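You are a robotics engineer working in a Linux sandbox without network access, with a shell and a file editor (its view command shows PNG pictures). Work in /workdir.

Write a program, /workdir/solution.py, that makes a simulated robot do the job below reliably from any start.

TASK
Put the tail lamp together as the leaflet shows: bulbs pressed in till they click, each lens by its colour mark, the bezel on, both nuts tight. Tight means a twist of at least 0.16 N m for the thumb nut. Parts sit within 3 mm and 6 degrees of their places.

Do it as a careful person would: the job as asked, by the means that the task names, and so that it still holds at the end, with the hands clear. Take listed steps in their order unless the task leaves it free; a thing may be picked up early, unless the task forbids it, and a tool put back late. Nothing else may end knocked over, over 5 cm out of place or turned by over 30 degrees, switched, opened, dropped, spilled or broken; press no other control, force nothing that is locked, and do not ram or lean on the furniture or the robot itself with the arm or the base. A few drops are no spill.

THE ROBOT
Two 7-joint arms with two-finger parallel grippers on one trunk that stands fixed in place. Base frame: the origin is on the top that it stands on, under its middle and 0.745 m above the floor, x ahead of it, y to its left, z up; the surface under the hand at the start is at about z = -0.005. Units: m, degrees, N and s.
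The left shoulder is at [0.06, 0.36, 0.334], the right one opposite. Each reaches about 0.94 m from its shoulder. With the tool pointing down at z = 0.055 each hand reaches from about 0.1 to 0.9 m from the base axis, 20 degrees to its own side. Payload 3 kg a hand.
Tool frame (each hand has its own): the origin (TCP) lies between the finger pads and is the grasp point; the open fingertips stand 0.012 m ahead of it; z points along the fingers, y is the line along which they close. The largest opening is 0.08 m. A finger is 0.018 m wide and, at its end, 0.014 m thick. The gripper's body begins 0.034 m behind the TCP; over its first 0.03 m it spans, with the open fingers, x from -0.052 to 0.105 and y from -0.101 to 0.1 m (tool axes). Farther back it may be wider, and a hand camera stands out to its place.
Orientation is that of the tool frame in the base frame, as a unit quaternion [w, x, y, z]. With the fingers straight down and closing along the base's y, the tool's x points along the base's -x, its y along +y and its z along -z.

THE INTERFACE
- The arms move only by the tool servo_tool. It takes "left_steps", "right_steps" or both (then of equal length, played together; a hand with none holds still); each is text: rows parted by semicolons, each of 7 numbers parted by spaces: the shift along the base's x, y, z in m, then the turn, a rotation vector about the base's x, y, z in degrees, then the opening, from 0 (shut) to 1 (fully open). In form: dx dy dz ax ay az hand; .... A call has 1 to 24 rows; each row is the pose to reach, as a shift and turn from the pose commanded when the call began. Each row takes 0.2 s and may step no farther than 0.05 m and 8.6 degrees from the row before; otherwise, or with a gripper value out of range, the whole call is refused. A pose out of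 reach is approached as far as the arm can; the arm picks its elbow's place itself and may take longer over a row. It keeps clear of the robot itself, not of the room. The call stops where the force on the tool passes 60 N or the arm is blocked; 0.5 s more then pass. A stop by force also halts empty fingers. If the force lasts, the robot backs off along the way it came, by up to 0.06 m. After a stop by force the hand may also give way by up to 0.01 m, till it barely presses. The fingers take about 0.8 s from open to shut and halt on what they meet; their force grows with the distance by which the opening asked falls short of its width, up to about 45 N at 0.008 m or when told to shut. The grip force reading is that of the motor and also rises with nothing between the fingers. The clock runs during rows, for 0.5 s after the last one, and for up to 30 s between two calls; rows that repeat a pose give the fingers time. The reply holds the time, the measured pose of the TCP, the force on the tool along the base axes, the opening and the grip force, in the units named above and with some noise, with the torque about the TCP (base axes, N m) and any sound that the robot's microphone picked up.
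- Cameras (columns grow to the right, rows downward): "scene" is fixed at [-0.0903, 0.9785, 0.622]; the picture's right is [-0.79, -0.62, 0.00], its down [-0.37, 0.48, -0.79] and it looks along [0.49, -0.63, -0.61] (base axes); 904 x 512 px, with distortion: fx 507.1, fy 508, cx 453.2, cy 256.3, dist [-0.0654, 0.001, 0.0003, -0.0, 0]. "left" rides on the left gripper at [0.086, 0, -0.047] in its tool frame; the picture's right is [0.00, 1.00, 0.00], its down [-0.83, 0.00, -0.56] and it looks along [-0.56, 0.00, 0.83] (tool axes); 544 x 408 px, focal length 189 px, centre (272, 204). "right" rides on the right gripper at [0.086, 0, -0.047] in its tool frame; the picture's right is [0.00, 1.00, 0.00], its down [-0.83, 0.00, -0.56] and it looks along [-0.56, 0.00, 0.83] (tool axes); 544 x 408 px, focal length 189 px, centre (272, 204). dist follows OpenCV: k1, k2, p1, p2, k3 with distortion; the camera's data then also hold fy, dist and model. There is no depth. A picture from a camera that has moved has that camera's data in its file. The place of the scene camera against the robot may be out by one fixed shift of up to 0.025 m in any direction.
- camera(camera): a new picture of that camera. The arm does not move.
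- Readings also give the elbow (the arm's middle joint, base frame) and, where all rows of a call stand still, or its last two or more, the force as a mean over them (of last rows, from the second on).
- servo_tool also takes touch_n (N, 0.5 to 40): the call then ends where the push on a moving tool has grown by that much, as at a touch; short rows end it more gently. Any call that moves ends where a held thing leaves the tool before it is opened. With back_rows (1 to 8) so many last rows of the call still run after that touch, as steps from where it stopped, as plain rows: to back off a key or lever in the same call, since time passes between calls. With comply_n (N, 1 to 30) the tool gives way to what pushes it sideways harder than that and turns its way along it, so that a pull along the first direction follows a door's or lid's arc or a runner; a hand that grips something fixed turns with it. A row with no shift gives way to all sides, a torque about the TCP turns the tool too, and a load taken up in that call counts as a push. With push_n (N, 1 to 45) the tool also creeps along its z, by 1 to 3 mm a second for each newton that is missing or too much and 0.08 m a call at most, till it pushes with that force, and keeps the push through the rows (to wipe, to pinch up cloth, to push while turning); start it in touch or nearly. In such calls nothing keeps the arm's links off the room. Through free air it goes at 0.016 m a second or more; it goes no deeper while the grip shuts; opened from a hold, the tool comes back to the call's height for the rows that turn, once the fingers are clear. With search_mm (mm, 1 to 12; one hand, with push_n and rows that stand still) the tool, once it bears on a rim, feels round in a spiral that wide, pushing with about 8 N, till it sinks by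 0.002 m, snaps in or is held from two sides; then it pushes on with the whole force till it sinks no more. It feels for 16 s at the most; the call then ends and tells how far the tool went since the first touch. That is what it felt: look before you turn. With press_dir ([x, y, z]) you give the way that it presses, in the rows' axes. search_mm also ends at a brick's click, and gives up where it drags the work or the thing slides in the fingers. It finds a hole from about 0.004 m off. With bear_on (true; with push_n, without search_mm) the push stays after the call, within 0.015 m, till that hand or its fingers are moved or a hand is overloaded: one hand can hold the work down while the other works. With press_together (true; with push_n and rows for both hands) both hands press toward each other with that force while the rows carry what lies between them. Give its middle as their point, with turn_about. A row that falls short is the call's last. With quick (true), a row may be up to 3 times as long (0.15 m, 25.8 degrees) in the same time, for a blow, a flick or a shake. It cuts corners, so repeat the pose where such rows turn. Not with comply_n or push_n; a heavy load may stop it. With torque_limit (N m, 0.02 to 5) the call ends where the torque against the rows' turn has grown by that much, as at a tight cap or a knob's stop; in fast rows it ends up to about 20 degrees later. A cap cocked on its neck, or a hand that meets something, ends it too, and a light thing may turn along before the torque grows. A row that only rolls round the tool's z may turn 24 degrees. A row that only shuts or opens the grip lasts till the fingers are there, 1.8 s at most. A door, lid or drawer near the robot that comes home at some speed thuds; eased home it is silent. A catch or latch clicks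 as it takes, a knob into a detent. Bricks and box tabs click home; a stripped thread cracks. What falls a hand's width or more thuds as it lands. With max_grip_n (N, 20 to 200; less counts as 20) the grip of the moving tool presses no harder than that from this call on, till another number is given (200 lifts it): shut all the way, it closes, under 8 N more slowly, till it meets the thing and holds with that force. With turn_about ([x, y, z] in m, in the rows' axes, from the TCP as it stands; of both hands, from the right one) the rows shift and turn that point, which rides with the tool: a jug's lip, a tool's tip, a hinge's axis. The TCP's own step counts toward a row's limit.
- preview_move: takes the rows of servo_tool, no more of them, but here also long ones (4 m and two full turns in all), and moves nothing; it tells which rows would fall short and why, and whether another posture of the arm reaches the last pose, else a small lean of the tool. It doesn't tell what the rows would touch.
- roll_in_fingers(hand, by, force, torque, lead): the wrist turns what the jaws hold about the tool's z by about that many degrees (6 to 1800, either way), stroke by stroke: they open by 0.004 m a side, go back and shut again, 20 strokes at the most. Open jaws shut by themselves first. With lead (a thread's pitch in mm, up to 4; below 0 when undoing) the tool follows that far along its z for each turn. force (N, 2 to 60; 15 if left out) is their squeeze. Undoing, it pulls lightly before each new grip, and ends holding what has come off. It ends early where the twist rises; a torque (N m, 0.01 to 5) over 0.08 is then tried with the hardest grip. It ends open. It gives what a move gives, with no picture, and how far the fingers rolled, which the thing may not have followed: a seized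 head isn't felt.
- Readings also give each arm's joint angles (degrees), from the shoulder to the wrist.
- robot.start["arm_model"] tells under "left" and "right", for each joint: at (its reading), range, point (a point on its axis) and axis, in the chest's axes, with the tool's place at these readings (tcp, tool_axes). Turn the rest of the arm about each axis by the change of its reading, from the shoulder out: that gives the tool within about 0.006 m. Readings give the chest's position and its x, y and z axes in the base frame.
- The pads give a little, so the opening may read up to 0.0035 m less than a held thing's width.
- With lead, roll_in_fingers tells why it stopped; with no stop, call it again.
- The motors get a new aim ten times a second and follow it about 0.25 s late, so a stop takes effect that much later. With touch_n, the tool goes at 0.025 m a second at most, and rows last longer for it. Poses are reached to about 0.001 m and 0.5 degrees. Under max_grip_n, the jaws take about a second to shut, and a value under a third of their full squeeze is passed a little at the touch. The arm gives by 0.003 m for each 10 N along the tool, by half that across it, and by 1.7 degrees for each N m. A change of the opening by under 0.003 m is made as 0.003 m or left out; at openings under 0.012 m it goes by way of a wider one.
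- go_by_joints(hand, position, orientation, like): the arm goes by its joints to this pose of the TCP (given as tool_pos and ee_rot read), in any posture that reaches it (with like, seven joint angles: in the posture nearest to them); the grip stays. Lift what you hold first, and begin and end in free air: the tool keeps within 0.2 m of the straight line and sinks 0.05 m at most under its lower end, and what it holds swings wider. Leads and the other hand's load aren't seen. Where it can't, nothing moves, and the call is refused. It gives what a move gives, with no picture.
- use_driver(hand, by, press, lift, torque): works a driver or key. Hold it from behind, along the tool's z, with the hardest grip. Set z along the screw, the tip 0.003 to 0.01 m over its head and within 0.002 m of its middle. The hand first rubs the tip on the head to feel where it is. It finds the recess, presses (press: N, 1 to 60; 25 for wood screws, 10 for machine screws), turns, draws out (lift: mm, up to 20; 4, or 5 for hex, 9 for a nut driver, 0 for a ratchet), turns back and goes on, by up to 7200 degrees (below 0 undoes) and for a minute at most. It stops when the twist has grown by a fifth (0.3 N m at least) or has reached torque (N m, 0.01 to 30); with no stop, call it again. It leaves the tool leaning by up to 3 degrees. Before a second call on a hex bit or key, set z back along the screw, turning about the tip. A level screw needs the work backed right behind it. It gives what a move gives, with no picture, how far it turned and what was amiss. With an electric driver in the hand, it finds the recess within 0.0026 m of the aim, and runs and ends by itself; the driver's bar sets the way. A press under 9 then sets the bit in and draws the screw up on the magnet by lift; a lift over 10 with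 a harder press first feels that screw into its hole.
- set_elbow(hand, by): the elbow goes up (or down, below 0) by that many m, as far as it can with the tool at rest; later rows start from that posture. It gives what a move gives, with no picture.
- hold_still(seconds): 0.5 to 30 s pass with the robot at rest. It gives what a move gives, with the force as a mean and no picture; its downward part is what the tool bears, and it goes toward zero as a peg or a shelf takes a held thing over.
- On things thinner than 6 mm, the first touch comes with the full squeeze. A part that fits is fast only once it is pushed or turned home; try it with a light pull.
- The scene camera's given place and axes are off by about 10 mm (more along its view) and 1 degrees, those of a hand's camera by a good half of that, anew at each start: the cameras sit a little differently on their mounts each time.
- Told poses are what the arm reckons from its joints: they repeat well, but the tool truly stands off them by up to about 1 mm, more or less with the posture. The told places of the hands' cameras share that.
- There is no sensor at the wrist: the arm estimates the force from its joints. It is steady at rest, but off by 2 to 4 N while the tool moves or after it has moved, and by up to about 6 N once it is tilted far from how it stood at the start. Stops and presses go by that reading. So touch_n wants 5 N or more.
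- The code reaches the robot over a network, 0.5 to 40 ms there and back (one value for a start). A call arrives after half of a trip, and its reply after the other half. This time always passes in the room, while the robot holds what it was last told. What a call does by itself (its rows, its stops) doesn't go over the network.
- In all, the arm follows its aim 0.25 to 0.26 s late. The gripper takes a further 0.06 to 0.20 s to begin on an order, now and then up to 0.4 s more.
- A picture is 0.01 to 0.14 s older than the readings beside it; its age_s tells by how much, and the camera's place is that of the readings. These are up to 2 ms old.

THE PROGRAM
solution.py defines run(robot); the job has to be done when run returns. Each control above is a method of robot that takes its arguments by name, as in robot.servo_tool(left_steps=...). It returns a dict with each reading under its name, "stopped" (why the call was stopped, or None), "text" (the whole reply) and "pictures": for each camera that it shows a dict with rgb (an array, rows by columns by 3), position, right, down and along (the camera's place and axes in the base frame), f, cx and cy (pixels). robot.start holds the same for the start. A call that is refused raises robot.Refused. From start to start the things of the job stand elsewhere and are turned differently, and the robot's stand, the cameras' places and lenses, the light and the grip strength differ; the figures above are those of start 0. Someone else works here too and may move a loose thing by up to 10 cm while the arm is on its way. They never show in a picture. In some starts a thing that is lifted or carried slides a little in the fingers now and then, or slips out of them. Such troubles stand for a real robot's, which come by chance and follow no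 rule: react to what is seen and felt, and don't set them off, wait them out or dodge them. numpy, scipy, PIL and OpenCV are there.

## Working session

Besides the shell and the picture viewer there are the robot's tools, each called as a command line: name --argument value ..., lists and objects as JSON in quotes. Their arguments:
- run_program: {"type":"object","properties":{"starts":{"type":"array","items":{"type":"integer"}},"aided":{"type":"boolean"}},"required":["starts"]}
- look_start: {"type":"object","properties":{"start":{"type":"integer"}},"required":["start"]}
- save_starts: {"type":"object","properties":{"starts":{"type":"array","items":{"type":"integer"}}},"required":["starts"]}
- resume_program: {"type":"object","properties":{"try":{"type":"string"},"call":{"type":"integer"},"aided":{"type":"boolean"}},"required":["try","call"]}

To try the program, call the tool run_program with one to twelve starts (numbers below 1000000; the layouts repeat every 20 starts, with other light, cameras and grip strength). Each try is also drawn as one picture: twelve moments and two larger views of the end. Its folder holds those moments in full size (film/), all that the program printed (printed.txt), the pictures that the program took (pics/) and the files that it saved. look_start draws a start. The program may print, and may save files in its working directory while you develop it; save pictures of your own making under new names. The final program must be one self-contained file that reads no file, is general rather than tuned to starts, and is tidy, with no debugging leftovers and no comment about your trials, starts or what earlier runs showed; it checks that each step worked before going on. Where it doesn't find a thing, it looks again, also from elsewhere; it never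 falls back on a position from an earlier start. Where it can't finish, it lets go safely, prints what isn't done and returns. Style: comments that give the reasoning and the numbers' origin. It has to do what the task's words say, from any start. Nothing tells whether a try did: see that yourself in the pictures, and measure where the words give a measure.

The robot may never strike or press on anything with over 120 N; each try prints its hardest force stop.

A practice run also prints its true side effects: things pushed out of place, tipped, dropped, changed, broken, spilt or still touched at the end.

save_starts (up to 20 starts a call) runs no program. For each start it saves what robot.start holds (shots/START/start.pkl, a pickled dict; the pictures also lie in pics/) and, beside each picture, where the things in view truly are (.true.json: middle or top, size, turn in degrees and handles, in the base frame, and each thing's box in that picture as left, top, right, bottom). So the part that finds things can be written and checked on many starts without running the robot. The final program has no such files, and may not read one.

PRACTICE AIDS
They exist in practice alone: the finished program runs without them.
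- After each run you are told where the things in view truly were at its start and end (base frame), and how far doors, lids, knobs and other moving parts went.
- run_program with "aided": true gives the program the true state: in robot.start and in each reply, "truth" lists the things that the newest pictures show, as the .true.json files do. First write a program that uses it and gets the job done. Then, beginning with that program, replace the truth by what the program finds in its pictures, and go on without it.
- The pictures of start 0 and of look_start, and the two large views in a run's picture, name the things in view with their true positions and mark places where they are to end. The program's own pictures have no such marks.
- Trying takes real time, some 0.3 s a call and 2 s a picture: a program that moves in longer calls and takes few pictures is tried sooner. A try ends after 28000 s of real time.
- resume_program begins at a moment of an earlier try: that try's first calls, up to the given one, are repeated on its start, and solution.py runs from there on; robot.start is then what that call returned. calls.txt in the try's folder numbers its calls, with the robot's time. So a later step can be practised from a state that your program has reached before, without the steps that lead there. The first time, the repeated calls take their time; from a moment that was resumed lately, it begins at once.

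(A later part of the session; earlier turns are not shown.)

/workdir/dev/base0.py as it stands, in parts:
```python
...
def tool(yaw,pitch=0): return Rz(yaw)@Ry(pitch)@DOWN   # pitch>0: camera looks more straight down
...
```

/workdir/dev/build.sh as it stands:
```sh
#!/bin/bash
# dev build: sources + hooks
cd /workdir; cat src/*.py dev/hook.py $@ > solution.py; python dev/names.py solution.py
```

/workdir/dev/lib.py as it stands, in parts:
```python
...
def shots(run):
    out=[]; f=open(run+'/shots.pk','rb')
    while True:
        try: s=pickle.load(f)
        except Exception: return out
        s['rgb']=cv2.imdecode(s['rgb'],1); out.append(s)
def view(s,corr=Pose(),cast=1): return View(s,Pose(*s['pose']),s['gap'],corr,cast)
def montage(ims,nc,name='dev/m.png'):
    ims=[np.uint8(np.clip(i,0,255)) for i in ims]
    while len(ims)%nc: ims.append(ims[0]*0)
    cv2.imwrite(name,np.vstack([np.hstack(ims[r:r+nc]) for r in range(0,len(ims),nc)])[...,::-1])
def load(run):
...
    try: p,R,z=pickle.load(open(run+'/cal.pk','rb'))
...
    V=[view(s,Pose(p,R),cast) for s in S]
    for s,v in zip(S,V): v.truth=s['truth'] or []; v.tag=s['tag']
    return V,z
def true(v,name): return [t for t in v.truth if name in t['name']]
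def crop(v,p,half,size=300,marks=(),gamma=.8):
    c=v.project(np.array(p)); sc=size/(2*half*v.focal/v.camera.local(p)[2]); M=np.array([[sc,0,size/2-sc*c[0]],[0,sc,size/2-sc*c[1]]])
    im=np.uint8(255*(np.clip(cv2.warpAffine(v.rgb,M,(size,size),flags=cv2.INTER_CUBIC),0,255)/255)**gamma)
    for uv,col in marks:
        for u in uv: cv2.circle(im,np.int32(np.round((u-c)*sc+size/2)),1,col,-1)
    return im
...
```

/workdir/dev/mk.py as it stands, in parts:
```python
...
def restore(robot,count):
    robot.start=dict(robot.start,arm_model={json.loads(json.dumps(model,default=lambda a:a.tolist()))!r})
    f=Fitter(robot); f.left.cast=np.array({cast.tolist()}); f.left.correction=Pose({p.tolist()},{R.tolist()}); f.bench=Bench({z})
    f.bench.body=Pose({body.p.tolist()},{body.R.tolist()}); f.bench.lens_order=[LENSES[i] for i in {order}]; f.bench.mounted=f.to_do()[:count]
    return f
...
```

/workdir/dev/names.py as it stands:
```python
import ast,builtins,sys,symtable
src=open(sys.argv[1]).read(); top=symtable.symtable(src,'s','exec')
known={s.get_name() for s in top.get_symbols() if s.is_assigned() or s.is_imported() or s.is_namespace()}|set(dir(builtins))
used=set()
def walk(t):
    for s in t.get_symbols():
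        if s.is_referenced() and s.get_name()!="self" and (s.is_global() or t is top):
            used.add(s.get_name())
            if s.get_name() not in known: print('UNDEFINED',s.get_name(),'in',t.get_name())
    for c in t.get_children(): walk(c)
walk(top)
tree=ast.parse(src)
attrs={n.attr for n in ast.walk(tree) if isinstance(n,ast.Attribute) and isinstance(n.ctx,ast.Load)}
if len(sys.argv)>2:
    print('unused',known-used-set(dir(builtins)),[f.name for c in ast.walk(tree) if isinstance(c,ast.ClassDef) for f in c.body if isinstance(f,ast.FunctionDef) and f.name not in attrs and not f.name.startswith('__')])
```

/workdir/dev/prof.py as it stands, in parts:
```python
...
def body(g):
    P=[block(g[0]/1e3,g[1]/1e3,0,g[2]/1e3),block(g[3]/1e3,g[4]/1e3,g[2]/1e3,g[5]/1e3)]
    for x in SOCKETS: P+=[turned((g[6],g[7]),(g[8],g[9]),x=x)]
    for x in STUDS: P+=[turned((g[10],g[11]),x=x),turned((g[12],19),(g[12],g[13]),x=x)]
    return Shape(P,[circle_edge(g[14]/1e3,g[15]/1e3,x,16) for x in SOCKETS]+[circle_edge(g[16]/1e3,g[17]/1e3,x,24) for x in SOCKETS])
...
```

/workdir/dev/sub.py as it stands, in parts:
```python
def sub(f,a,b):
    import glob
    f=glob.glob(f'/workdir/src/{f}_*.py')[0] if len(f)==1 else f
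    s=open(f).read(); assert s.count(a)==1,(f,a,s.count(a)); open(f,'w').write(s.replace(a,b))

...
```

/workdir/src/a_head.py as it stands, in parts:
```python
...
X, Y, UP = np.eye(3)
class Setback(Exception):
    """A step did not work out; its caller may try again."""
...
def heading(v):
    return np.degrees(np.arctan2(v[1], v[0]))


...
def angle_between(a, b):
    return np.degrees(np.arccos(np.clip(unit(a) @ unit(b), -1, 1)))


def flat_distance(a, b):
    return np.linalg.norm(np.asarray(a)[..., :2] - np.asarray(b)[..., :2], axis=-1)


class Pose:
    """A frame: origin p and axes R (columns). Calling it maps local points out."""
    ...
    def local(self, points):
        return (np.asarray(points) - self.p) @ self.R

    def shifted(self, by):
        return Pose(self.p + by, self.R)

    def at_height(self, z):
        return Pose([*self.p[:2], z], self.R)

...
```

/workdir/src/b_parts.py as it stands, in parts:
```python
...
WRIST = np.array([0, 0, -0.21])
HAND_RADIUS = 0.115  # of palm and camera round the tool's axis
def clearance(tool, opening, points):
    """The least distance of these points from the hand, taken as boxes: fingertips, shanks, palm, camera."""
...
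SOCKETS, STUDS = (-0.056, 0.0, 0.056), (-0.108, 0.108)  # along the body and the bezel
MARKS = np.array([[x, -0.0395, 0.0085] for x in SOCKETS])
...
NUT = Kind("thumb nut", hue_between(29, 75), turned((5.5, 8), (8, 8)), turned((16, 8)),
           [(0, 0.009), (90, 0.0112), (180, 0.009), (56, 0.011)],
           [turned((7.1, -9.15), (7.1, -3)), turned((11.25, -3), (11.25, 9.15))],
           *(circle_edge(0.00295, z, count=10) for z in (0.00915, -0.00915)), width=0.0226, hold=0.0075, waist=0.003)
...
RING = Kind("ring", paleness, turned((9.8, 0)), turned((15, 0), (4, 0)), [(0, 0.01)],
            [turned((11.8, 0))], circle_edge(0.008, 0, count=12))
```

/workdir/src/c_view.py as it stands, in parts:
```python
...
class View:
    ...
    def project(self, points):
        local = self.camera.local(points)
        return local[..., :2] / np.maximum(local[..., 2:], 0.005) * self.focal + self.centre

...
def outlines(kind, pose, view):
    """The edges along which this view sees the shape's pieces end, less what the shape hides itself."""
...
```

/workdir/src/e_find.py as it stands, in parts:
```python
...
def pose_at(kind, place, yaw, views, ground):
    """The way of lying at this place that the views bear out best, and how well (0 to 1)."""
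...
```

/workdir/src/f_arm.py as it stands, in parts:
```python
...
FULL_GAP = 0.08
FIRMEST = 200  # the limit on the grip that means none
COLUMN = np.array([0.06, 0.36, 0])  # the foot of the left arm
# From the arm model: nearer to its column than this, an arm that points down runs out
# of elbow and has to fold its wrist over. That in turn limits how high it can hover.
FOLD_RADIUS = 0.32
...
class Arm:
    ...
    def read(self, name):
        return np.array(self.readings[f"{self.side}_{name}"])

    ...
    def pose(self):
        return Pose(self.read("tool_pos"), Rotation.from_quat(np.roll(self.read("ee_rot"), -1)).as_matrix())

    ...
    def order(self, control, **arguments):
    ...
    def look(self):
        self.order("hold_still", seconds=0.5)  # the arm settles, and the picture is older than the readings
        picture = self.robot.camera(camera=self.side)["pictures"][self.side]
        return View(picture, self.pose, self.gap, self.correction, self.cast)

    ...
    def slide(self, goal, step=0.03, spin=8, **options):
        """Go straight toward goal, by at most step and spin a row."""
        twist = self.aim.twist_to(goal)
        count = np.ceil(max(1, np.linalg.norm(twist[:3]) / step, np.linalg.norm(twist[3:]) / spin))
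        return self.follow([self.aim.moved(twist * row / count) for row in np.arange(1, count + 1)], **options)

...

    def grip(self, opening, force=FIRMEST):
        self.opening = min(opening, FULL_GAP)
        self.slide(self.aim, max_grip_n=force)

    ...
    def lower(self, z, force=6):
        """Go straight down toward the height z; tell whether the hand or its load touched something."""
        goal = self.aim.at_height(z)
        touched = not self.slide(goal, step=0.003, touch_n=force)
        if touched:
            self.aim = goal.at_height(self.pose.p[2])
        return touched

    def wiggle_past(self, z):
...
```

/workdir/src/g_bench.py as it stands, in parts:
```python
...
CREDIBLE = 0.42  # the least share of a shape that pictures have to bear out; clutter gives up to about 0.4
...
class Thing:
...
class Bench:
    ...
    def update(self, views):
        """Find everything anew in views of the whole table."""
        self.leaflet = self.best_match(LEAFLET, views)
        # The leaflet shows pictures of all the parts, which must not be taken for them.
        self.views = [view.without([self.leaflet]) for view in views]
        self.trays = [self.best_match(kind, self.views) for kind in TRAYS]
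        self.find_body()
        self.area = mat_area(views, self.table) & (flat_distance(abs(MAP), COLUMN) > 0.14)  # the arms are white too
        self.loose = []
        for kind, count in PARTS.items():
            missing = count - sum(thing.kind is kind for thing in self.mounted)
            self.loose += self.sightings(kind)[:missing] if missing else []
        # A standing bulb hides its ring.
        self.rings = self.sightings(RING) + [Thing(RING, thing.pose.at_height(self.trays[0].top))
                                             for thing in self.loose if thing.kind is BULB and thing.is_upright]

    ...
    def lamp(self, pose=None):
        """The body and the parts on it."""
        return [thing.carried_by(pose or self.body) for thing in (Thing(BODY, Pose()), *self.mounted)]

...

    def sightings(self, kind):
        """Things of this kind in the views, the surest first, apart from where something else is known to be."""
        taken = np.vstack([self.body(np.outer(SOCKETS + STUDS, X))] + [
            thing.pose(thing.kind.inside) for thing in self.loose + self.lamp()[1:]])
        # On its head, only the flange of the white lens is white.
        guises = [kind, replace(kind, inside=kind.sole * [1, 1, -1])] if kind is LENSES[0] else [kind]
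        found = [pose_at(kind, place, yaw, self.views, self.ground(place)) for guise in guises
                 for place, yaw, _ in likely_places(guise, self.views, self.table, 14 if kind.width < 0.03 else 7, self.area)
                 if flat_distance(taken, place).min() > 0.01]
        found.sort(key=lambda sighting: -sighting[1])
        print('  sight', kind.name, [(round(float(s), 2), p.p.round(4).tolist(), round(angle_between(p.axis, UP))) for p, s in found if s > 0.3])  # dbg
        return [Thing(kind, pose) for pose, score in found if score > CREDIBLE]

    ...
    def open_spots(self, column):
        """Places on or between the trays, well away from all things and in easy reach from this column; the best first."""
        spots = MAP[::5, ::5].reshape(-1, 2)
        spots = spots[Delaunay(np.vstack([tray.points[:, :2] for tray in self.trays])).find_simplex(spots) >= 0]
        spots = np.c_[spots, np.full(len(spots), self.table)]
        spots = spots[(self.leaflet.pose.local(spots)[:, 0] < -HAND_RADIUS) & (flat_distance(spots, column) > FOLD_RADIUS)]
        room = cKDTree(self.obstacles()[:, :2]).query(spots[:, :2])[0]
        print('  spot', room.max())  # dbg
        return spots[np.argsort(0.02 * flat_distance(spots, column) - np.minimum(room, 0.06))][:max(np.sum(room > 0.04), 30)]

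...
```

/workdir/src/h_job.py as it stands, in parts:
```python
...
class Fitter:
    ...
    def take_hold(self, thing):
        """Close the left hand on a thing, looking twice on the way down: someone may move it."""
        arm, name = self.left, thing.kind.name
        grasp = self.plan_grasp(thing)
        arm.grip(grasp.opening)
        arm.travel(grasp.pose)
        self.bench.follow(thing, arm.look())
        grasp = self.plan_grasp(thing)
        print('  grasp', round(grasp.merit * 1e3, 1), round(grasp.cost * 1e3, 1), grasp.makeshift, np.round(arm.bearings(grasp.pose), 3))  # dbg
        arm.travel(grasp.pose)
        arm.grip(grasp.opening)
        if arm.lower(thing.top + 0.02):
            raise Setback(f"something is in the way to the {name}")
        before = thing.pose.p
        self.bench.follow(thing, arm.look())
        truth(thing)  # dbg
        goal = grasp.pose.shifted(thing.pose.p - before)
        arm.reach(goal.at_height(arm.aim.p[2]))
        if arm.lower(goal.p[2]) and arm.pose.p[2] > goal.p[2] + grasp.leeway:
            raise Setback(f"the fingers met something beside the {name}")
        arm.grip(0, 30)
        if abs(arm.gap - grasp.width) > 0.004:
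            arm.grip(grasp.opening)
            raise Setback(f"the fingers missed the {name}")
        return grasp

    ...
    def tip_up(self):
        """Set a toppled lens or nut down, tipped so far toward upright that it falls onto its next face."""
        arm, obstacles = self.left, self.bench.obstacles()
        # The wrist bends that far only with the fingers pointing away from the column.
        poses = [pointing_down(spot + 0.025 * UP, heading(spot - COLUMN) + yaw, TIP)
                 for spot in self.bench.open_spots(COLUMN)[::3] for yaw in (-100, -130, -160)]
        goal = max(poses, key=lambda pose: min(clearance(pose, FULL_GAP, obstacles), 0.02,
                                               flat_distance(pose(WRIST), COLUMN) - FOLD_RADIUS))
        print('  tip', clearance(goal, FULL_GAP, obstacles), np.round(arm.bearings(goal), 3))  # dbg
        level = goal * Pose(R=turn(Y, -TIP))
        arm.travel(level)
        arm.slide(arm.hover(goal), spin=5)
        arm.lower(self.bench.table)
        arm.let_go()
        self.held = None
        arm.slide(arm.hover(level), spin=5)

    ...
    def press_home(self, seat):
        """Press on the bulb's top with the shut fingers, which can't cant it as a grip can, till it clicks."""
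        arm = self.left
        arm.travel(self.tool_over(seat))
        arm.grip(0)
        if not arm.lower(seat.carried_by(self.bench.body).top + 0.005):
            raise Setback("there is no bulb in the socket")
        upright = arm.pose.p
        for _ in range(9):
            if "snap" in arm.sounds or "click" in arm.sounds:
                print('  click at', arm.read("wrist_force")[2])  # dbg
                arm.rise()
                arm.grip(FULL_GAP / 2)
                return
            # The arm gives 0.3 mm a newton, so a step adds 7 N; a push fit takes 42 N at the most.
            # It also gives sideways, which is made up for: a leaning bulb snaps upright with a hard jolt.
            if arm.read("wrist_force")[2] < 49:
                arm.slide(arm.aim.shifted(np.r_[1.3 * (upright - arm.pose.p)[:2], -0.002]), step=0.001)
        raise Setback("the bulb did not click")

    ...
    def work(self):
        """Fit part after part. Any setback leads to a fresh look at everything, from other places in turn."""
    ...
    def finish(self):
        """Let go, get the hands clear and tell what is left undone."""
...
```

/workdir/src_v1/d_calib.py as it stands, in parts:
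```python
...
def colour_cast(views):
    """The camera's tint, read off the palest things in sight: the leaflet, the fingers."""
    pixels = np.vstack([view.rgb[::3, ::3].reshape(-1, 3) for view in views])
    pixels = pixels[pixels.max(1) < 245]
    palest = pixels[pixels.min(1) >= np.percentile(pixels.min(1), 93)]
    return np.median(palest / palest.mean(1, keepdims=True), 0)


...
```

```bash
cd /workdir && grep RES runs/053*/log.txt | cut -c1-400
```

```text
RES 0 0 30 [0.3122 0.2235 0.0165] [-6.2, -0.8, 15.7] 0.0619 32.3 None []
RES 0 0 25 [0.3115 0.2232 0.0162] [-2.0, -1.9, 7.3] 0.062 25.5 None []
RES 0 0.001 30 [0.3109 0.2234 0.0172] [-1.7, -2.7, -2.0] 0.0619 32.2 None []
RES 0 0.001 25 [0.3101 0.223  0.0165] [-3.1, -3.7, 6.3] 0.062 25.4 None []
RES 0 -0.001 30 [0.3128 0.2219 0.0165] [1.0, -1.7, 3.4] 0.062 31.6 stopped in row 1 (left hand): the force on the tool passed its limit at 60 N (the readings are from after the stop); the commanded pose is now the measured one ['stops so far: 1, the hardest at 60 N']
RES 0 -0.001 25 [0.3125 0.2235 0.0166] [1.0, -1.1, -7.3] 0.0622 24.5 None ['stops so far: 1, the hardest at 60 N']
RES 0.001 0 30 [0.3118 0.2237 0.0173] [1.1, -2.2, -7.6] 0.0623 31.5 None ['stops so far: 1, the hardest at 60 N']
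RES 0.001 0 25 [0.3121 0.2244 0.0171] [-3.7, -3.0, 5.3] 0.0624 25.3 None ['stops so far: 1, the hardest at 60 N']
RES 0.001 0.001 30 [0.3109 0.2249 0.0168] [0.3, -0.3, -4.5] 0.0624 31.9 None ['stops so far: 1, the hardest at 60 N']
RES open stopped in row 1 (left hand): the force on the tool passed its limit at 63 N (the readings are from after the stop); the commanded pose is now the measured one
RES 0.001 0.001 25 [0.311  0.2246 0.0174] [-4.6, 0.0, 1.6] 0.0622 24.6 None ['stops so far: 2, the hardest at 63 N']
RES 0.001 -0.001 30 [0.312  0.2227 0.0169] [-9.3, -5.2, 15.5] 0.0622 32.0 None ['stops so far: 2, the hardest at 63 N']
RES 0.001 -0.001 25 [0.3117 0.2226 0.0167] [-4.4, 0.4, 11.7] 0.0622 24.3 None ['stops so far: 2, the hardest at 63 N']
RES 0.002 0 30 [0.3122 0.2231 0.0186] [0.8, -1.7, -0.2] 0.0622 32.2 None ['stops so far: 2, the hardest at 63 N']
RES 0.002 0 25 [0.3128 0.2237 0.0185] [0.5, 0.5, 0.3] 0.0623 25.1 None ['stops so far: 2, the hardest at 63 N']
RES 0.002 0.001 30 [0.3124 0.2239 0.0186] [2.1, -2.2, 0.0] 0.0623 32.2 None ['stops so far: 2, the hardest at 63 N']
RES 0.002 0.001 25 [0.3118 0.2233 0.0178] [1.7, -2.4, 0.2] 0.0623 25.6 None ['stops so far: 2, the hardest at 63 N']
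RES 0.002 -0.001 30 [0.3124 0.2233 0.0185] [-2.2, 1.8, 0.5] 0.0623 31.8 None ['stops so far: 2, the hardest at 63 N']
RES 0.002 -0.001 25 [0.312  0.223  0.0184] [-3.4, -2.0, 2.9] 0.0622 24.5 None ['stops so far: 2, the hardest at 63 N']
RES -0.0005 0 30 [0.3125 0.2239 0.0165] [-2.7, 2.9, 6.4] 0.0624 31.9 None ['stops so far: 2, the hardest at 63 N']
RES -0.0005 0 25 [0.3124 0.2238 0.0165] [-3.7, -0.6, 19.1] 0.0622 24.6 stopped in row 1 (left hand): the force on the tool passed its limit at 60 N (the readings are from after the stop); the commanded pose is now the measured one ['stops so far: 3, the hardest at 63 N']
RES -0.0005 0.001 30 [0.3114 0.2239 0.0165] [-3.8, -4.2, 5.4] 0.062 32.2 stopped in row 1 (left hand): the force on the tool passed its limit at 61 N (the readings are from after the stop); the commanded pose is now the measured one ['stops so far: 4, the hardest at 63 N']
RES -0.0005 0.001 25 [0.3117 0.2245 0.0165] [-1.2, -3.9, 1.1] 0.0619 25.5 None ['stops so far: 4, the hardest at 63 N']
RES -0.0005 -0.001 30 [0.314  0.2236 0.0169] [-0.2, 1.5, -6.9] 0.062 31.4 None ['stops so far: 4, the hardest at 63 N']
RES -0.0005 -0.001 25 [0.3135 0.2237 0.0167] [-5.7, -2.5, 3.9] 0.062 25.6 None ['stops so far: 4, the hardest at 63 N']
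```

```bash
cd /workdir && cat > dev/t4.py <<'E'

def _run(robot):
    f=Fitter(robot); a=f.left; base=a.aim
    for dz in (0.0025,0.0035,0.0045,0.0055):
          for force in (30,22):
            a.slide(base.shifted(dz*UP))
            a.grip(0,force); r=dict(a.readings)
            print('RES',dz,force,a.pose.p,r['left_wrist_force'],r['left_finger_gap'],r['left_finger_force'],r['stopped'])
            a.slide(a.aim.shifted(0.006*UP),step=0.004); a.order('hold_still',seconds=2); r=dict(a.readings)
            print('RES   up',r['left_wrist_force'],r['left_finger_gap'],r['stopped'])
            a.lower(base.p[2]+dz-0.005,10)
            a.grip(0.078,force); r=dict(a.readings)
            if r['stopped']: print('RES open',r['stopped'])
E
dev/build.sh dev/t4.py
```

```text
(no output)
```

resume_program --try "052_start209" --call 45 --aided true

```text
start 209: the program ran to its end; ended at 137 s after 48 calls; force stops 0; side effects: none; picture: runs/054_start209/film.png
truly, at the start (base frame, m): lamp body middle [0.312, 0.223, 0.015], turned 44.0 degrees; orange lens middle [0.314, 0.548, 0.024], turned -82.0 degrees; red lens middle [0.291, 0.716, 0.024], turned -82.0 degrees; white lens middle [0.312, 0.633, 0.024], turned -82.0 degrees; chrome bezel middle [0.323, -0.033, 0.011], turned 11.0 degrees; pearl bulb middle [0.207, 0.688, 0.012], turned 7.0 degrees; pearl bulb middle [0.204, 0.649, 0.021], turned -82.0 degrees; pearl bulb middle [0.245, 0.599, 0.012], turned 115.0 degrees; thumb nut middle [0.243, 0.457, 0.005], turned -6.0 degrees; thumb nut middle [0.318, -0.11, 0.009], turned -79.0 degrees; tail lamp leaflet middle [0.577, 0.242, 0.129], turned -80.0 degrees; black parts tray middle [0.329, -0.062, 0.003], turned -79.0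 degrees; black parts tray middle [0.263, 0.626, 0.003], turned -82.0 degrees
truly, at the end (base frame, m): lamp body middle [0.314, 0.223, 0.015], turned 44.0 degrees; orange lens middle [0.314, 0.548, 0.024], turned -82.0 degrees; red lens middle [0.291, 0.716, 0.024], turned -82.0 degrees; white lens middle [0.312, 0.633, 0.024], turned -82.0 degrees; pearl bulb middle [0.207, 0.688, 0.012], turned 7.0 degrees; pearl bulb middle [0.204, 0.649, 0.021], turned -82.0 degrees; pearl bulb middle [0.245, 0.599, 0.012], turned 115.0 degrees; thumb nut middle [0.243, 0.457, 0.005], turned -6.0 degrees; tail lamp leaflet middle [0.577, 0.242, 0.129], turned -80.0 degrees; black parts tray middle [0.329, -0.062, 0.003], turned -79.0 degrees; black parts tray middle [0.263, 0.626, 0.003], turned -82.0 degrees; red t-shirt middle [0.366, -0.297, 0.025], its own corners (two of the hem, then the upper outer ends) [[0.388, -0.305, 0.002], [0.358, -0.295, 0.053], [0.266, -0.309, 0.001], [0.46, -0.282, 0.001]], the middle of its top edge [0.263, -0.224, 0.004], 23% lying open
calls 48 shots 0 cpu 0
```

```bash
cd /workdir && grep RES runs/054*/log.txt | cut -c1-300
```

```text
RES 0.0025 30 [0.3121 0.2235 0.0195] [-0.8, -0.7, -1.0] 0.0619 32.3 None
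RES   up [-1.1, -0.7, -14.0] 0.0617 None
RES 0.0025 22 [0.3124 0.2232 0.0193] [0.9, -0.8, -0.7] 0.062 19.2 None
RES   up [-0.8, -2.0, -14.2] 0.0619 None
RES 0.0035 30 [0.3123 0.2233 0.0204] [-3.0, -4.3, 3.8] 0.0619 31.9 None
RES   up [0.4, -0.7, -14.1] 0.0617 None
RES 0.0035 22 [0.3126 0.223  0.02  ] [-4.4, -1.6, 2.2] 0.0619 19.4 None
RES   up [0.8, -1.3, -13.0] 0.0619 None
RES 0.0045 30 [0.3126 0.2232 0.0211] [-1.0, -2.2, 6.5] 0.0619 31.8 None
RES   up [-1.2, -2.5, -13.5] 0.0617 None
RES 0.0045 22 [0.3126 0.2227 0.0218] [-0.4, -1.0, 0.5] 0.0619 19.1 None
RES   up [-1.4, -1.4, -12.9] 0.0619 None
RES 0.0055 30 [0.3126 0.2226 0.0212] [-3.9, -1.9, 0.0] 0.0619 32.1 None
RES   up [-1.0, -1.5, -14.2] 0.0617 None
RES 0.0055 22 [0.3123 0.2225 0.0225] [-5.1, -4.5, -0.4] 0.0609 19.8 None
RES   up [0.5, -1.5, -13.4] 0.0609 None
```

```bash
cd /workdir && ls runs/052_start211/film/ && python -c "
import cv2
a=cv2.imread('start0/pics/000_scene.png')[100:330,600:860]
cv2.imwrite('dev/m.png',cv2.resize(a,None,fx=3,fy=3,interpolation=cv2.INTER_CUBIC))"
```

```text
00_0s.png
01_51s.png
02_84s.png
03_136s.png
04_216s.png
05_346s.png
06_479s.png
07_662s.png
08_820s.png
09_1016s.png
10_1188s.png
11_1394s.png
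```

View /workdir/runs/052_start211/film.png

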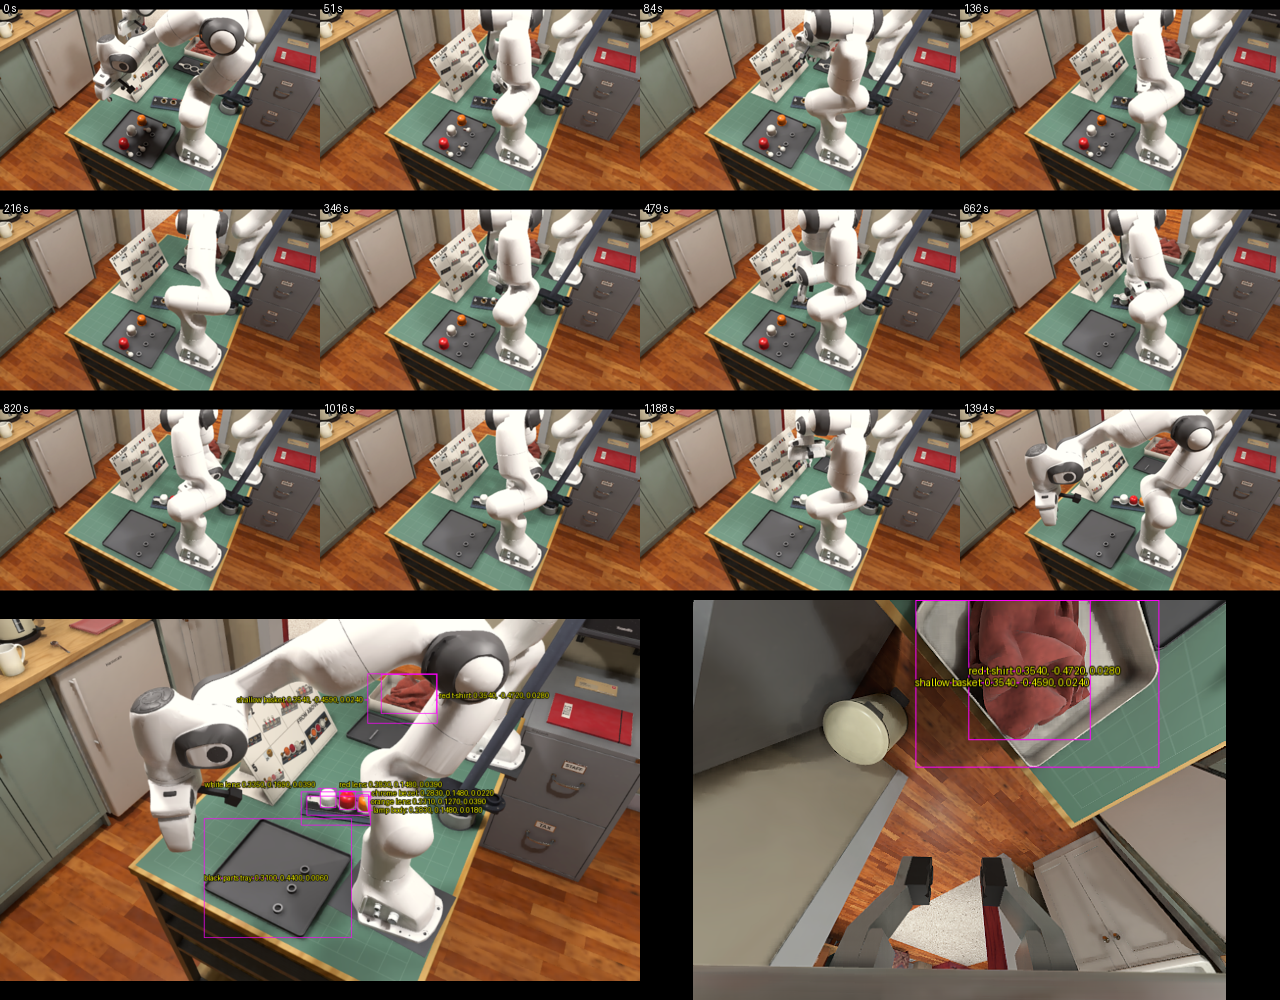

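```bash
cd /workdir && cat dev/sub.py && cat dev/lib.py && cat dev/mk.py && cat dev/t3.py && grep -n "hold=0.02" src/b_parts.py; ls runs | tail -3; df -h . | tail -1
```

```text
def sub(f,a,b):
    import glob
    f=glob.glob(f'/workdir/src/{f}_*.py')[0] if len(f)==1 else f
    s=open(f).read(); assert s.count(a)==1,(f,a,s.count(a)); open(f,'w').write(s.replace(a,b))

def between(f,a,b,new):
    import glob
    f=glob.glob(f'/workdir/src/{f}_*.py')[0]; s=open(f).read(); i=s.index(a); j=s.index(b,i); open(f,'w').write(s[:i]+new+s[j:])
import glob,pickle,sys,time,json
for _f in sorted(glob.glob('/workdir/src/[a-z]_*.py')): exec(compile(open(_f).read(),_f,'exec'))
np.set_printoptions(suppress=True,precision=3,linewidth=200)
def shots(run):
    out=[]; f=open(run+'/shots.pk','rb')
    while True:
        try: s=pickle.load(f)
        except Exception: return out
        s['rgb']=cv2.imdecode(s['rgb'],1); out.append(s)
def view(s,corr=Pose(),cast=1): return View(s,Pose(*s['pose']),s['gap'],corr,cast)
def montage(ims,nc,name='dev/m.png'):
    ims=[np.uint8(np.clip(i,0,255)) for i in ims]
    while len(ims)%nc: ims.append(ims[0]*0)
    cv2.imwrite(name,np.vstack([np.hstack(ims[r:r+nc]) for r in range(0,len(ims),nc)])[...,::-1])
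def load(run):
    S=shots(run); cast=colour_cast([view(s) for s in S[:NV(S)]])
    try: p,R,z=pickle.load(open(run+'/cal.pk','rb'))
    except OSError: c,z=calibrate([view(s,cast=cast) for s in S[:NV(S)]]); p,R=c.p,c.R; pickle.dump((p,R,z),open(run+'/cal.pk','wb'))
    V=[view(s,Pose(p,R),cast) for s in S]
    for s,v in zip(S,V): v.truth=s['truth'] or []; v.tag=s['tag']
    return V,z
def true(v,name): return [t for t in v.truth if name in t['name']]
def crop(v,p,half,size=300,marks=(),gamma=.8):
    c=v.project(np.array(p)); sc=size/(2*half*v.focal/v.camera.local(p)[2]); M=np.array([[sc,0,size/2-sc*c[0]],[0,sc,size/2-sc*c[1]]])
    im=np.uint8(255*(np.clip(cv2.warpAffine(v.rgb,M,(size,size),flags=cv2.INTER_CUBIC),0,255)/255)**gamma)
    for uv,col in marks:
        for u in uv: cv2.circle(im,np.int32(np.round((u-c)*sc+size/2)),1,col,-1)
    return im
def NV(S): return 7 if S[6]['pose'][0][2]>.2 else 6
def tours(V):
    n=7 if V[6].tool.p[2]>.2 else 6; high=[i for i,v in enumerate(V) if v.tool.p[2]>.2]
    return [V[i:i+n] for i in high if abs(heading(V[i].tool.p-COLUMN)-62)<8 and i+n-1 in high]
# mk.py RUN SHOT : writes dev/restore.py, which rebuilds a Fitter as it was at that shot
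exec(open('dev/lib.py').read())
run,k='runs/'+sys.argv[1],int(sys.argv[2]); V,z=load(run); S=shots(run); cast=colour_cast([view(s) for s in S[:NV(S)]]); p,R,_=pickle.load(open(run+'/cal.pk','rb'))
b=true(V[k],'lamp body')[0]; body=Pose([*b['centre'][:2],z],turn(UP,b['yaw']))
order=sorted(range(3),key=lambda i:body.local(true(V[k],LENSES[i].name)[0]['centre'])[0])
bb=Bench(z); bb.update(V[:6])
if bb.body.R[:,0]@body.R[:,0]<0: body=body*Pose(R=turn(UP,180)); order=order[::-1]
model=pickle.load(open(glob.glob('shots/*/start.pkl')[0],'rb'))['arm_model']
open('dev/restore.py','w').write(f'''
def restore(robot,count):
    robot.start=dict(robot.start,arm_model={json.loads(json.dumps(model,default=lambda a:a.tolist()))!r})
    f=Fitter(robot); f.left.cast=np.array({cast.tolist()}); f.left.correction=Pose({p.tolist()},{R.tolist()}); f.bench=Bench({z})
    f.bench.body=Pose({body.p.tolist()},{body.R.tolist()}); f.bench.lens_order=[LENSES[i] for i in {order}]; f.bench.mounted=f.to_do()[:count]
    return f
''')
def _run(robot):
    f=restore(robot,6); arm=f.left; arm.opening=0; seat=seat_of(BEZEL); rng=np.random.default_rng(1)
    f.held=Thing(BEZEL,arm.pose.inverse()*Pose(arm.pose.p-0.006*UP,f.bench.body.R))
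    def guess():
        v=arm.look(); t=[t for t in TRUTH['now'] if 'bezel' in t['name']][0]
        f.held.pose=v.tool.inverse()*max((fit(BEZEL,Pose(t['centre'],turn(UP,t['yaw'])@turn(Y,s*t['tilt'])),[v],play(.001,.001,1,1)) for s in (-1,1)),key=lambda a:a[1])[0]
    def dither(z,rate,A):
        mid=arm.aim
        path=[mid.at_height(h).shifted(turn(UP,137.5*k)@X*A*np.sqrt(k*0.7549%1)).turned(YAW*np.sin(k*1.1)) for k,h in enumerate(np.arange(mid.p[2],z,-rate))]
        ok=arm.follow(path+[mid.at_height(z)],touch_n=20)
        if not ok: arm.aim=mid.at_height(arm.pose.p[2])
        return ok
    def put(goal,rate,A):
        arm.reach(goal.shifted(.036*UP),step=.005); arm.lower(goal.p[2]+.033)
        ok=dither(goal.p[2]+.027,rate,A); F=arm.read('wrist_force')[2]
        try: f.see_grip(); tilt=round(f.held.carried_by(arm.pose).tilt,1)
        except Setback: tilt=99
        if ok and tilt<3 and F<6:
            ok=not arm.lower(goal.p[2]+.020,12) and dither(goal.p[2]+.015,rate*2,A) and not arm.lower(goal.p[2],12)
        return round((arm.pose.p[2]-goal.p[2])*1e3,1),tilt,F
    def seat_it():
        for k in range(4):
            guess(); arm.reach(f.tool_over(seat).shifted(.07*UP)); f.bench.follow_body(f.see_grip()); r=put(f.tool_over(seat),.0001,.001)
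            print('R    reseat tilt',round(180-f.held.tilt,1),r)
            if r[0]<5: return
            arm.rise()
        raise SystemError
    seat_it(); R0=pointing_down([0,0,0],heading(arm.aim.R[:,1])-90).R; R0=f.bench.body.R.T@R0
    errs=[(1.3,0,0),(0,1.3,0),(0,0,.7),(0,-.8,-.5),(-1.3,0,0),(0,0,0)]
    for force,hold,rate,A in ((30,.006,.00008,.0015),(30,.006,.00008,.002)):
        for e in errs:
            arm.grip(.066); g=Pose(f.bench.body(seat.pose.p)+hold*UP,f.bench.body.R@R0); arm.reach(g); arm.grip(0,force); gap=arm.gap; ff=arm.read('finger_force')
            f.held=Thing(BEZEL,arm.pose.inverse()*f.bench.body*seat.pose)
            arm.reach(g.shifted(.05*UP),step=.005); b0=f.bench.body
            f.bench.follow_body(f.see_grip(),(.5,.2,)); goal=f.tool_over(seat)
            goal=goal.shifted(f.bench.body.R@[e[0]/1e3,e[1]/1e3,0]).turned(e[2])
            arm.reach(goal.shifted(.05*UP)); r=put(goal,rate,A)
            print('R',force,hold,rate,A,e,'moved before',(b0.twist_to(f.bench.body)[[0,1,5]]*[1e3,1e3,1]).round(1),'short,tilt,F',*r)
            if r[0]>3: arm.rise(); seat_it()
YAW=0.4
138:            width=0.0625, hold=0.0215, yaws=range(-90, 90, 3))
052_start219
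053_start209
054_start209
/dev/vda        252G  6.1G   76G   8% /
```

```bash
cd /workdir && python - <<'E'
exec(open('dev/sub.py').read())
sub('b',"width=0.0625, hold=0.0215","width=0.0625, hold=0.0245")
sub('f',"def grip(self, opening, force=FIRMEST):","def grip(self, opening, force=30):")
sub('h',"        arm.grip(0, 30)\n","        arm.grip(0)\n")
sub('f',"""        touched = not self.slide(goal, step=0.003, touch_n=force)
        if touched:
            self.aim = goal.at_height(self.pose.p[2])
        return touched
""","""        if self.slide(goal, step=0.003, touch_n=force):
            return False
        if not self.readings["stopped"]:
            raise Setback(f"the {self.side} hand cannot reach down there")
        self.aim = goal.at_height(self.pose.p[2])
        return True
""")
sub('f',"COLUMN = np.array([0.06, 0.36, 0])  # the foot of the left arm\n","COLUMN = np.array([0.06, 0.36, 0])  # the foot of the left arm\nPOST = np.zeros(3)                  # the trunk's, between the arms\n")
sub('h',"""        goal = max(poses, key=lambda pose: min(clearance(pose, FULL_GAP, obstacles), 0.02,
                                               flat_distance(pose(WRIST), COLUMN) - FOLD_RADIUS))
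""","""        goal = max(poses, key=lambda pose: min(clearance(pose, FULL_GAP, obstacles), 0.02,
                                               *flat_distance(pose(WRIST), [COLUMN, POST]) - [FOLD_RADIUS, 0.22]))
""")
sub('g',"""        spots = spots[(self.leaflet.pose.local(spots)[:, 0] < -HAND_RADIUS) & (flat_distance(spots, column) > FOLD_RADIUS)]
""","""        spots = spots[(self.leaflet.pose.local(spots)[:, 0] < -HAND_RADIUS)
                      & (flat_distance(spots, column) > FOLD_RADIUS) & (flat_distance(spots, POST) > 2 * HAND_RADIUS)]
""")
sub('g',"self.loose += self.sightings(kind)[:missing] if missing else []","# A part has to be somewhere, so even a doubtful sighting is worth a closer look.\n            self.loose += self.sightings(kind, 0.7 * CREDIBLE)[:missing] if missing else []")
sub('g',"self.sightings(RING) + [Thing(RING, thing.pose.at_height(self.trays[0].top))\n                                             for","self.sightings(RING, CREDIBLE)\n        self.rings += [Thing(RING, thing.pose.at_height(self.trays[0].top))  # a standing bulb hides its ring\n                       for")
sub('g',"        # A standing bulb hides its ring.\n","")
sub('g',"def sightings(self, kind):","def sightings(self, kind, least):")
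sub('g',"for pose, score in found if score > CREDIBLE]","for pose, score in found if score > least]")
sub('g',"for p, s in found if s > 0.3])","for p, s in found if s > 0.25])")
E
grep -h "sight" runs/052*/log.txt | grep -v ring | cut -c1-250 | awk '{print}' | python -c "
import sys,re
for l in sys.stdin:
    n=l.split('[')[0]; s=[float(x) for x in re.findall(r'\((0\.\d+),',l)]
    k={'bulb':3,'nut':2}.get(n.split()[-1],1)
    if any(x<.55 for x in s) : print(l.strip())
"
```

```text
sight bulb [(0.86, [0.346, 0.5363, 0.012], 78), (0.84, [0.4002, 0.4959, 0.012], 78), (0.8, [0.2964, 0.4158, 0.012], 78), (0.39, [0.2687, 0.1745, 0.008], 78)]
sight white lens [(0.91, [0.4686, 0.4405, 0.0236], 0), (0.3, [0.342, -0.1993, 0.0233], 95)]
sight bulb [(0.87, [0.3459, 0.5364, 0.012], 78), (0.84, [0.3632, 0.248, 0.008], 78), (0.83, [0.2962, 0.4157, 0.012], 78), (0.37, [0.2688, 0.1744, 0.008], 78)]
sight bulb [(0.85, [0.3611, 0.2384, 0.008], 78), (0.84, [0.2963, 0.4155, 0.012], 78), (0.39, [0.2689, 0.1752, 0.008], 78)]
sight bulb [(0.9, [0.3616, 0.2406, 0.008], 78), (0.37, [0.269, 0.1749, 0.008], 78)]
sight bulb [(0.87, [0.2478, 0.5929, 0.0122], 78), (0.84, [0.2032, 0.6491, 0.0282], 0), (0.65, [0.1982, 0.6882, 0.0122], 78), (0.36, [0.376, 0.2362, 0.0082], 78)]
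sight bulb [(0.86, [0.2031, 0.649, 0.0282], 0), (0.86, [0.2477, 0.5927, 0.0122], 78), (0.7, [0.1982, 0.6882, 0.0122], 78), (0.36, [0.3759, 0.2365, 0.0082], 78), (0.31, [0.2928, 0.2307, 0.0082], 78)]
sight bulb [(0.88, [0.1883, 0.0639, 0.0082], 78), (0.83, [0.1978, 0.6902, 0.0122], 78), (0.37, [0.3656, 0.242, 0.0082], 78)]
sight bulb [(0.89, [0.1884, 0.0635, 0.0082], 78), (0.37, [0.365, 0.2417, 0.0082], 78)]
sight bulb [(0.84, [0.3359, 0.527, 0.0074], 78), (0.84, [0.2894, 0.6099, 0.0074], 78), (0.81, [0.2519, 0.6902, 0.0074], 78), (0.44, [0.3828, 0.2246, 0.0034], 78)]
sight bezel [(0.78, [0.3702, -0.0689, 0.0053], 0), (0.37, [0.3143, -0.0707, 0.0053], 0), (0.32, [0.4262, -0.0672, 0.0052], 0)]
sight bulb [(0.88, [0.2585, 0.1185, 0.0034], 78), (0.8, [0.2894, 0.6101, 0.0074], 78), (0.79, [0.2519, 0.6903, 0.0074], 78), (0.39, [0.3675, 0.2267, 0.0034], 78)]
sight bezel [(0.78, [0.3702, -0.069, 0.0052], 0), (0.37, [0.3143, -0.0707, 0.0052], 0), (0.32, [0.4262, -0.0671, 0.0051], 0)]
sight bulb [(0.94, [0.2568, 0.1098, 0.0034], 78), (0.82, [0.2519, 0.69, 0.0074], 78), (0.41, [0.3681, 0.2264, 0.0034], 78)]
sight bezel [(0.77, [0.3702, -0.069, 0.0051], 0), (0.33, [0.3142, -0.0707, 0.005], 0), (0.32, [0.4262, -0.0672, 0.005], 0)]
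sight bulb [(0.85, [0.3127, 0.1599, 0.0034], 78), (0.44, [0.3674, 0.2265, 0.0034], 78)]
sight bezel [(0.78, [0.3701, -0.0689, 0.0051], 0), (0.35, [0.3142, -0.0707, 0.005], 0), (0.31, [0.4261, -0.0671, 0.005], 0)]
sight white lens [(0.81, [0.3605, 0.4429, 0.0284], 0), (0.8, [0.3605, 0.4429, 0.0284], 0), (0.52, [0.2753, -0.208, 0.0284], 180)]
sight bulb [(0.88, [0.2909, 0.388, 0.0169], 78), (0.87, [0.2781, 0.5559, 0.0169], 78), (0.82, [0.2471, 0.4992, 0.0169], 78), (0.31, [0.346, 0.1345, 0.0129], 78)]
sight bulb [(0.91, [0.1873, -0.0088, 0.0129], 78), (0.86, [0.2783, 0.5556, 0.0169], 78), (0.42, [0.3475, 0.1283, 0.0129], 78)]
sight bulb [(0.82, [0.1822, -0.0118, 0.0129], 78), (0.35, [0.3479, 0.1264, 0.0129], 78)]
sight thumb nut [(0.47, [0.2469, 0.3354, 0.0156], 90)]
sight thumb nut [(0.37, [0.1819, -0.0106, 0.0116], 90)]
sight thumb nut [(0.39, [0.1803, -0.0105, 0.0116], 90)]
sight thumb nut [(0.5, [0.1804, -0.0103, 0.0116], 90)]
sight bulb [(0.89, [0.1638, 0.6047, 0.01], 78), (0.89, [0.1596, 0.6795, 0.01], 78), (0.82, [0.1645, 0.7302, 0.01], 78), (0.47, [0.2482, 0.3977, 0.006], 78)]
sight bezel [(0.83, [0.3196, 0.0013, 0.0079], 0), (0.38, [0.2663, -0.0159, 0.0078], 0)]
sight thumb nut [(0.76, [0.3526, -0.0638, 0.0064], 0), (0.71, [0.1708, 0.5028, 0.0064], 0), (0.3, [0.3159, 0.3081, 0.0044], 56)]
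sight bulb [(0.87, [0.1788, 0.6249, 0.0099], 78), (0.79, [0.2267, 0.6744, 0.0099], 78), (0.76, [0.1307, 0.6974, 0.0099], 78), (0.35, [0.3172, 0.3727, 0.0024], 78)]
sight white lens [(0.9, [0.3182, 0.6451, 0.0226], 0), (0.89, [0.3182, 0.6451, 0.0226], 0), (0.31, [0.6488, 0.1211, 0.0184], 95)]
sight bulb [(0.85, [0.1926, 0.5651, 0.0111], 78), (0.83, [0.245, 0.6458, 0.0111], 78), (0.77, [0.1519, 0.7331, 0.0111], 78), (0.34, [0.2654, 0.3537, 0.0071], 78)]
sight thumb nut [(0.83, [0.1954, 0.5054, 0.0076], 0), (0.74, [0.3946, -0.0813, 0.0076], 0), (0.32, [0.323, 0.3299, 0.0056], 56)]
sight bulb [(0.83, [0.2614, 0.1112, 0.0071], 78), (0.38, [0.3517, 0.3562, 0.0022], 78)]
sight bezel [(0.84, [0.362, -0.1813, 0.007], 0), (0.39, [0.3069, -0.1713, 0.0069], 0), (0.35, [0.4171, -0.1914, 0.0068], 0)]
sight white lens [(0.92, [0.4652, 0.4652, 0.0204], 0), (0.91, [0.4652, 0.4652, 0.0204], 0), (0.31, [0.6619, -0.1057, 0.0162], 95)]
sight bezel [(0.85, [0.3622, -0.1814, 0.0066], 0), (0.43, [0.3071, -0.1713, 0.0067], 0)]
```

```bash
cd /workdir && python - <<'E'
exec(open('dev/sub.py').read())
sub('g',"""        taken = np.vstack([self.body(np.outer(SOCKETS + STUDS, X))] + [
            thing.pose(thing.kind.inside) for thing in self.loose + self.lamp()[1:]])
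""","""        taken = np.vstack([self.body(np.r_[np.outer(SOCKETS + STUDS, X), MARKS - 0.006 * X, MARKS + 0.006 * X])]
                          + [thing.pose(thing.kind.inside) for thing in self.loose + self.lamp()[1:]])
""")
E
sed -i 's/bb.update(V\[:6\])/bb.update(V[:NV(S)])/' dev/mk.py
grep -n "shot" runs/052_start211/log.txt | awk -F'[# ]' '$2>755 && $2<775'; cat > dev/t5.py <<'E'

def _run(robot):
    f=restore(robot,COUNT); f.left.opening=OPENING
    try: f.work()
    finally: f.finish()
E
```

```text
916:#767 shot 85
922:#772 shot 86
```

```bash
cd /workdir && python dev/mk.py 052_start211 90 && sed 's/COUNT/8/; s/OPENING/0/' dev/t5.py > dev/t5x.py && sed -i '/if setbacks == 5: break  # dbg/d' src/h_job.py && dev/build.sh dev/restore.py dev/t5x.py
```

```text
marks [5.2  4.62 4.4  5.46 4.95 6.58 4.64 4.64 4.61 4.76 4.61 4.76] support 0.72
  sight white lens [(0.8, [0.3605, 0.4429, 0.0284], 0), (0.8, [0.3605, 0.4429, 0.0284], 0), (0.52, [0.2753, -0.208, 0.0284], 180)]
  sight red lens [(0.71, [0.3437, 0.5271, 0.0284], 0)]
  sight orange lens [(0.73, [0.3573, 0.3574, 0.0284], 0)]
  sight bezel [(0.71, [0.3278, -0.2095, 0.0163], 0)]
  sight thumb nut [(0.71, [0.2359, 0.3164, 0.0134], 0), (0.69, [0.3097, -0.2846, 0.0134], 0)]
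  sight bulb [(0.88, [0.2909, 0.388, 0.0169], 78), (0.87, [0.2781, 0.5559, 0.0169], 78), (0.82, [0.2471, 0.4992, 0.0169], 78)]
  sight ring [(0.82, [0.2584, 0.4, 0.0144], 0), (0.81, [0.2533, 0.4649, 0.0144], 0), (0.76, [0.2482, 0.5296, 0.0144], 0)]
```

resume_program --try "052_start211" --call 790 --aided true

```text
start 211: the program ran to its end; ended at 1729 s after 337 calls; force stops 0; side effects: none; picture: runs/055_start211/film.png
truly, at the start (base frame, m): lamp body middle [0.283, 0.148, 0.018], turned 22.0 degrees; orange lens middle [0.357, 0.359, 0.027], turned -85.0 degrees; red lens middle [0.343, 0.528, 0.027], turned -85.0 degrees; white lens middle [0.36, 0.444, 0.027], turned -85.0 degrees; chrome bezel middle [0.329, -0.208, 0.014], turned 2.0 degrees; pearl bulb middle [0.285, 0.555, 0.015], turned 28.0 degrees; pearl bulb middle [0.254, 0.499, 0.015], turned -52.0 degrees; pearl bulb middle [0.298, 0.391, 0.015], turned 79.0 degrees; thumb nut middle [0.236, 0.318, 0.012], turned -57.0 degrees; thumb nut middle [0.312, -0.284, 0.012], turned -88.0 degrees; tail lamp leaflet middle [0.586, 0.053, 0.132], turned -85.0 degrees; black parts tray middle [0.31, 0.44, 0.006], turned -85.0 degrees
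truly, at the end (base frame, m): lamp body middle [0.283, 0.148, 0.018], turned 22.0 degrees; orange lens middle [0.231, 0.127, 0.039], turned -175.0 degrees; red lens middle [0.283, 0.148, 0.039], turned 165.0 degrees; white lens middle [0.335, 0.169, 0.039], turned 165.0 degrees; chrome bezel middle [0.283, 0.148, 0.022], turned -158.0 degrees; thumb nut middle [0.383, 0.188, 0.035], turned -141.0 degrees; thumb nut middle [0.183, 0.108, 0.035], turned 29.0 degrees; red t-shirt middle [0.354, -0.472, 0.028], its own corners (two of the hem, then the upper outer ends) [[0.376, -0.482, 0.005], [0.346, -0.47, 0.056], [0.253, -0.48, 0.004], [0.449, -0.462, 0.004]], the middle of its top edge [0.255, -0.394, 0.007], 23% lying open; shallow basket middle [0.354, -0.459, 0.024], turned 5.0 degrees; black parts tray middle [0.31, 0.44, 0.006], turned -85.0 degrees
calls 337 shots 39 cpu 21
```

```bash
cd /workdir && python dev/sm.py '055*' | cut -c1-300; grep -E "  tip|sight thumb" runs/055*/log.txt
```

```text
--- 055_start211
thumb: g1.6M r0.19 !#61 the thumb nut had to be moved into the open.
thumb: F0/4.7 fo0.42 g5.8 r0.39 fo0.43 !#98 the fingers missed the thumb nut.
thumb: F0/4.1 g2.9 r0.39 !#145 the thumb nut had toppled.
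thumb: F0/10.1 g6.6 r0.49 h70 h71 s9.0 s4.8......................ooooooXXXX F77/0.5
The tail lamp is assembled.
  sight thumb nut [(0.53, [0.2473, 0.3356, 0.0156], 90)]
  sight thumb nut [(0.39, [0.241, 0.0107, 0.0116], 90)]
  sight thumb nut [(0.46, [0.2406, 0.0091, 0.0116], 90)]
  tip 0.018980720922471543 [   0.49   -50.793 -100.   ]
  sight thumb nut [(0.66, [0.3669, -0.0253, 0.0094], 0)]
```

```bash
cd /workdir && awk '/^#80 /,/^#100 /' runs/055_start211/log.txt | grep -v "go_by" | cut -c1-200; cat > dev/t6.py <<'E'
exec(open('dev/lib.py').read())
S0=shots('runs/052_start211'); cast=colour_cast([view(s) for s in S0[:7]]); p,R,z=pickle.load(open('runs/052_start211/cal.pk','rb'))
ims=[]
for run in ('052_start211','055_start211'):
  for s in shots('runs/'+run):
    v=view(s,Pose(p,R),cast); v.truth=s['truth'] or []
    for t in true(v,'nut'):
        if t['tilt']>30 and v.tool.p[2]<.2 and flat_distance(v.tool.p,t['centre'])<.03:
            pose,sc=pose_at(NUT,np.array(t['centre'][:2])+[.001,-.001],0,[v],z+.004*(t['centre'][2]>.013))
            print(s['tag'],v.tool.p[2],t['tilt'],t['yaw'],round(sc,2),pose.p-t['centre'],angle_between(pose.axis,UP),heading(pose.axis))
            ims.append(crop(v,t['centre'],.03,250,[(v.project(pose(outlines(NUT,pose,v)[:,:3])),(255,0,255))]))
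montage(ims,5)
E
python dev/t6.py
```

```text
#821 0.0898 90 -31.0 0.69 [-0.002 -0.001  0.001] 89.9650324529339 58.11523581598867
#826 0.0469 90 -31.0 0.64 [-0.001 -0.     0.001] 89.91991213224212 57.946890678107145
#917 0.1149 90 18.0 0.71 [-0.    -0.002  0.001] 90.02066669869204 106.17156739663841
#923 0.043 90 18.0 0.67 [-0.001 -0.002  0.001] 90.01786951815704 103.0926673835714
#37 0.09 90 -31.0 0.68 [-0.001 -0.001  0.001] 89.97589796094385 56.574967192329154
#42 0.0469 90 -31.0 0.62 [-0.001 -0.     0.001] 89.93853094502767 56.41487678869154
#88 0.1146 90 28.0 0.36 [0.    0.    0.001] 90.06127504422855 -58.541640159647756
#94 0.0429 90 28.0 0.43 [-0.002 -0.     0.001] 90.05172515837312 -55.10818600655108
#126 0.1151 90 43.0 0.71 [ 0.001 -0.001  0.001] 90.02528670851825 133.57294218253458
#132 0.043 90 43.0 0.73 [ 0.001 -0.002  0.001] 90.03616642773284 133.56639900284395
```

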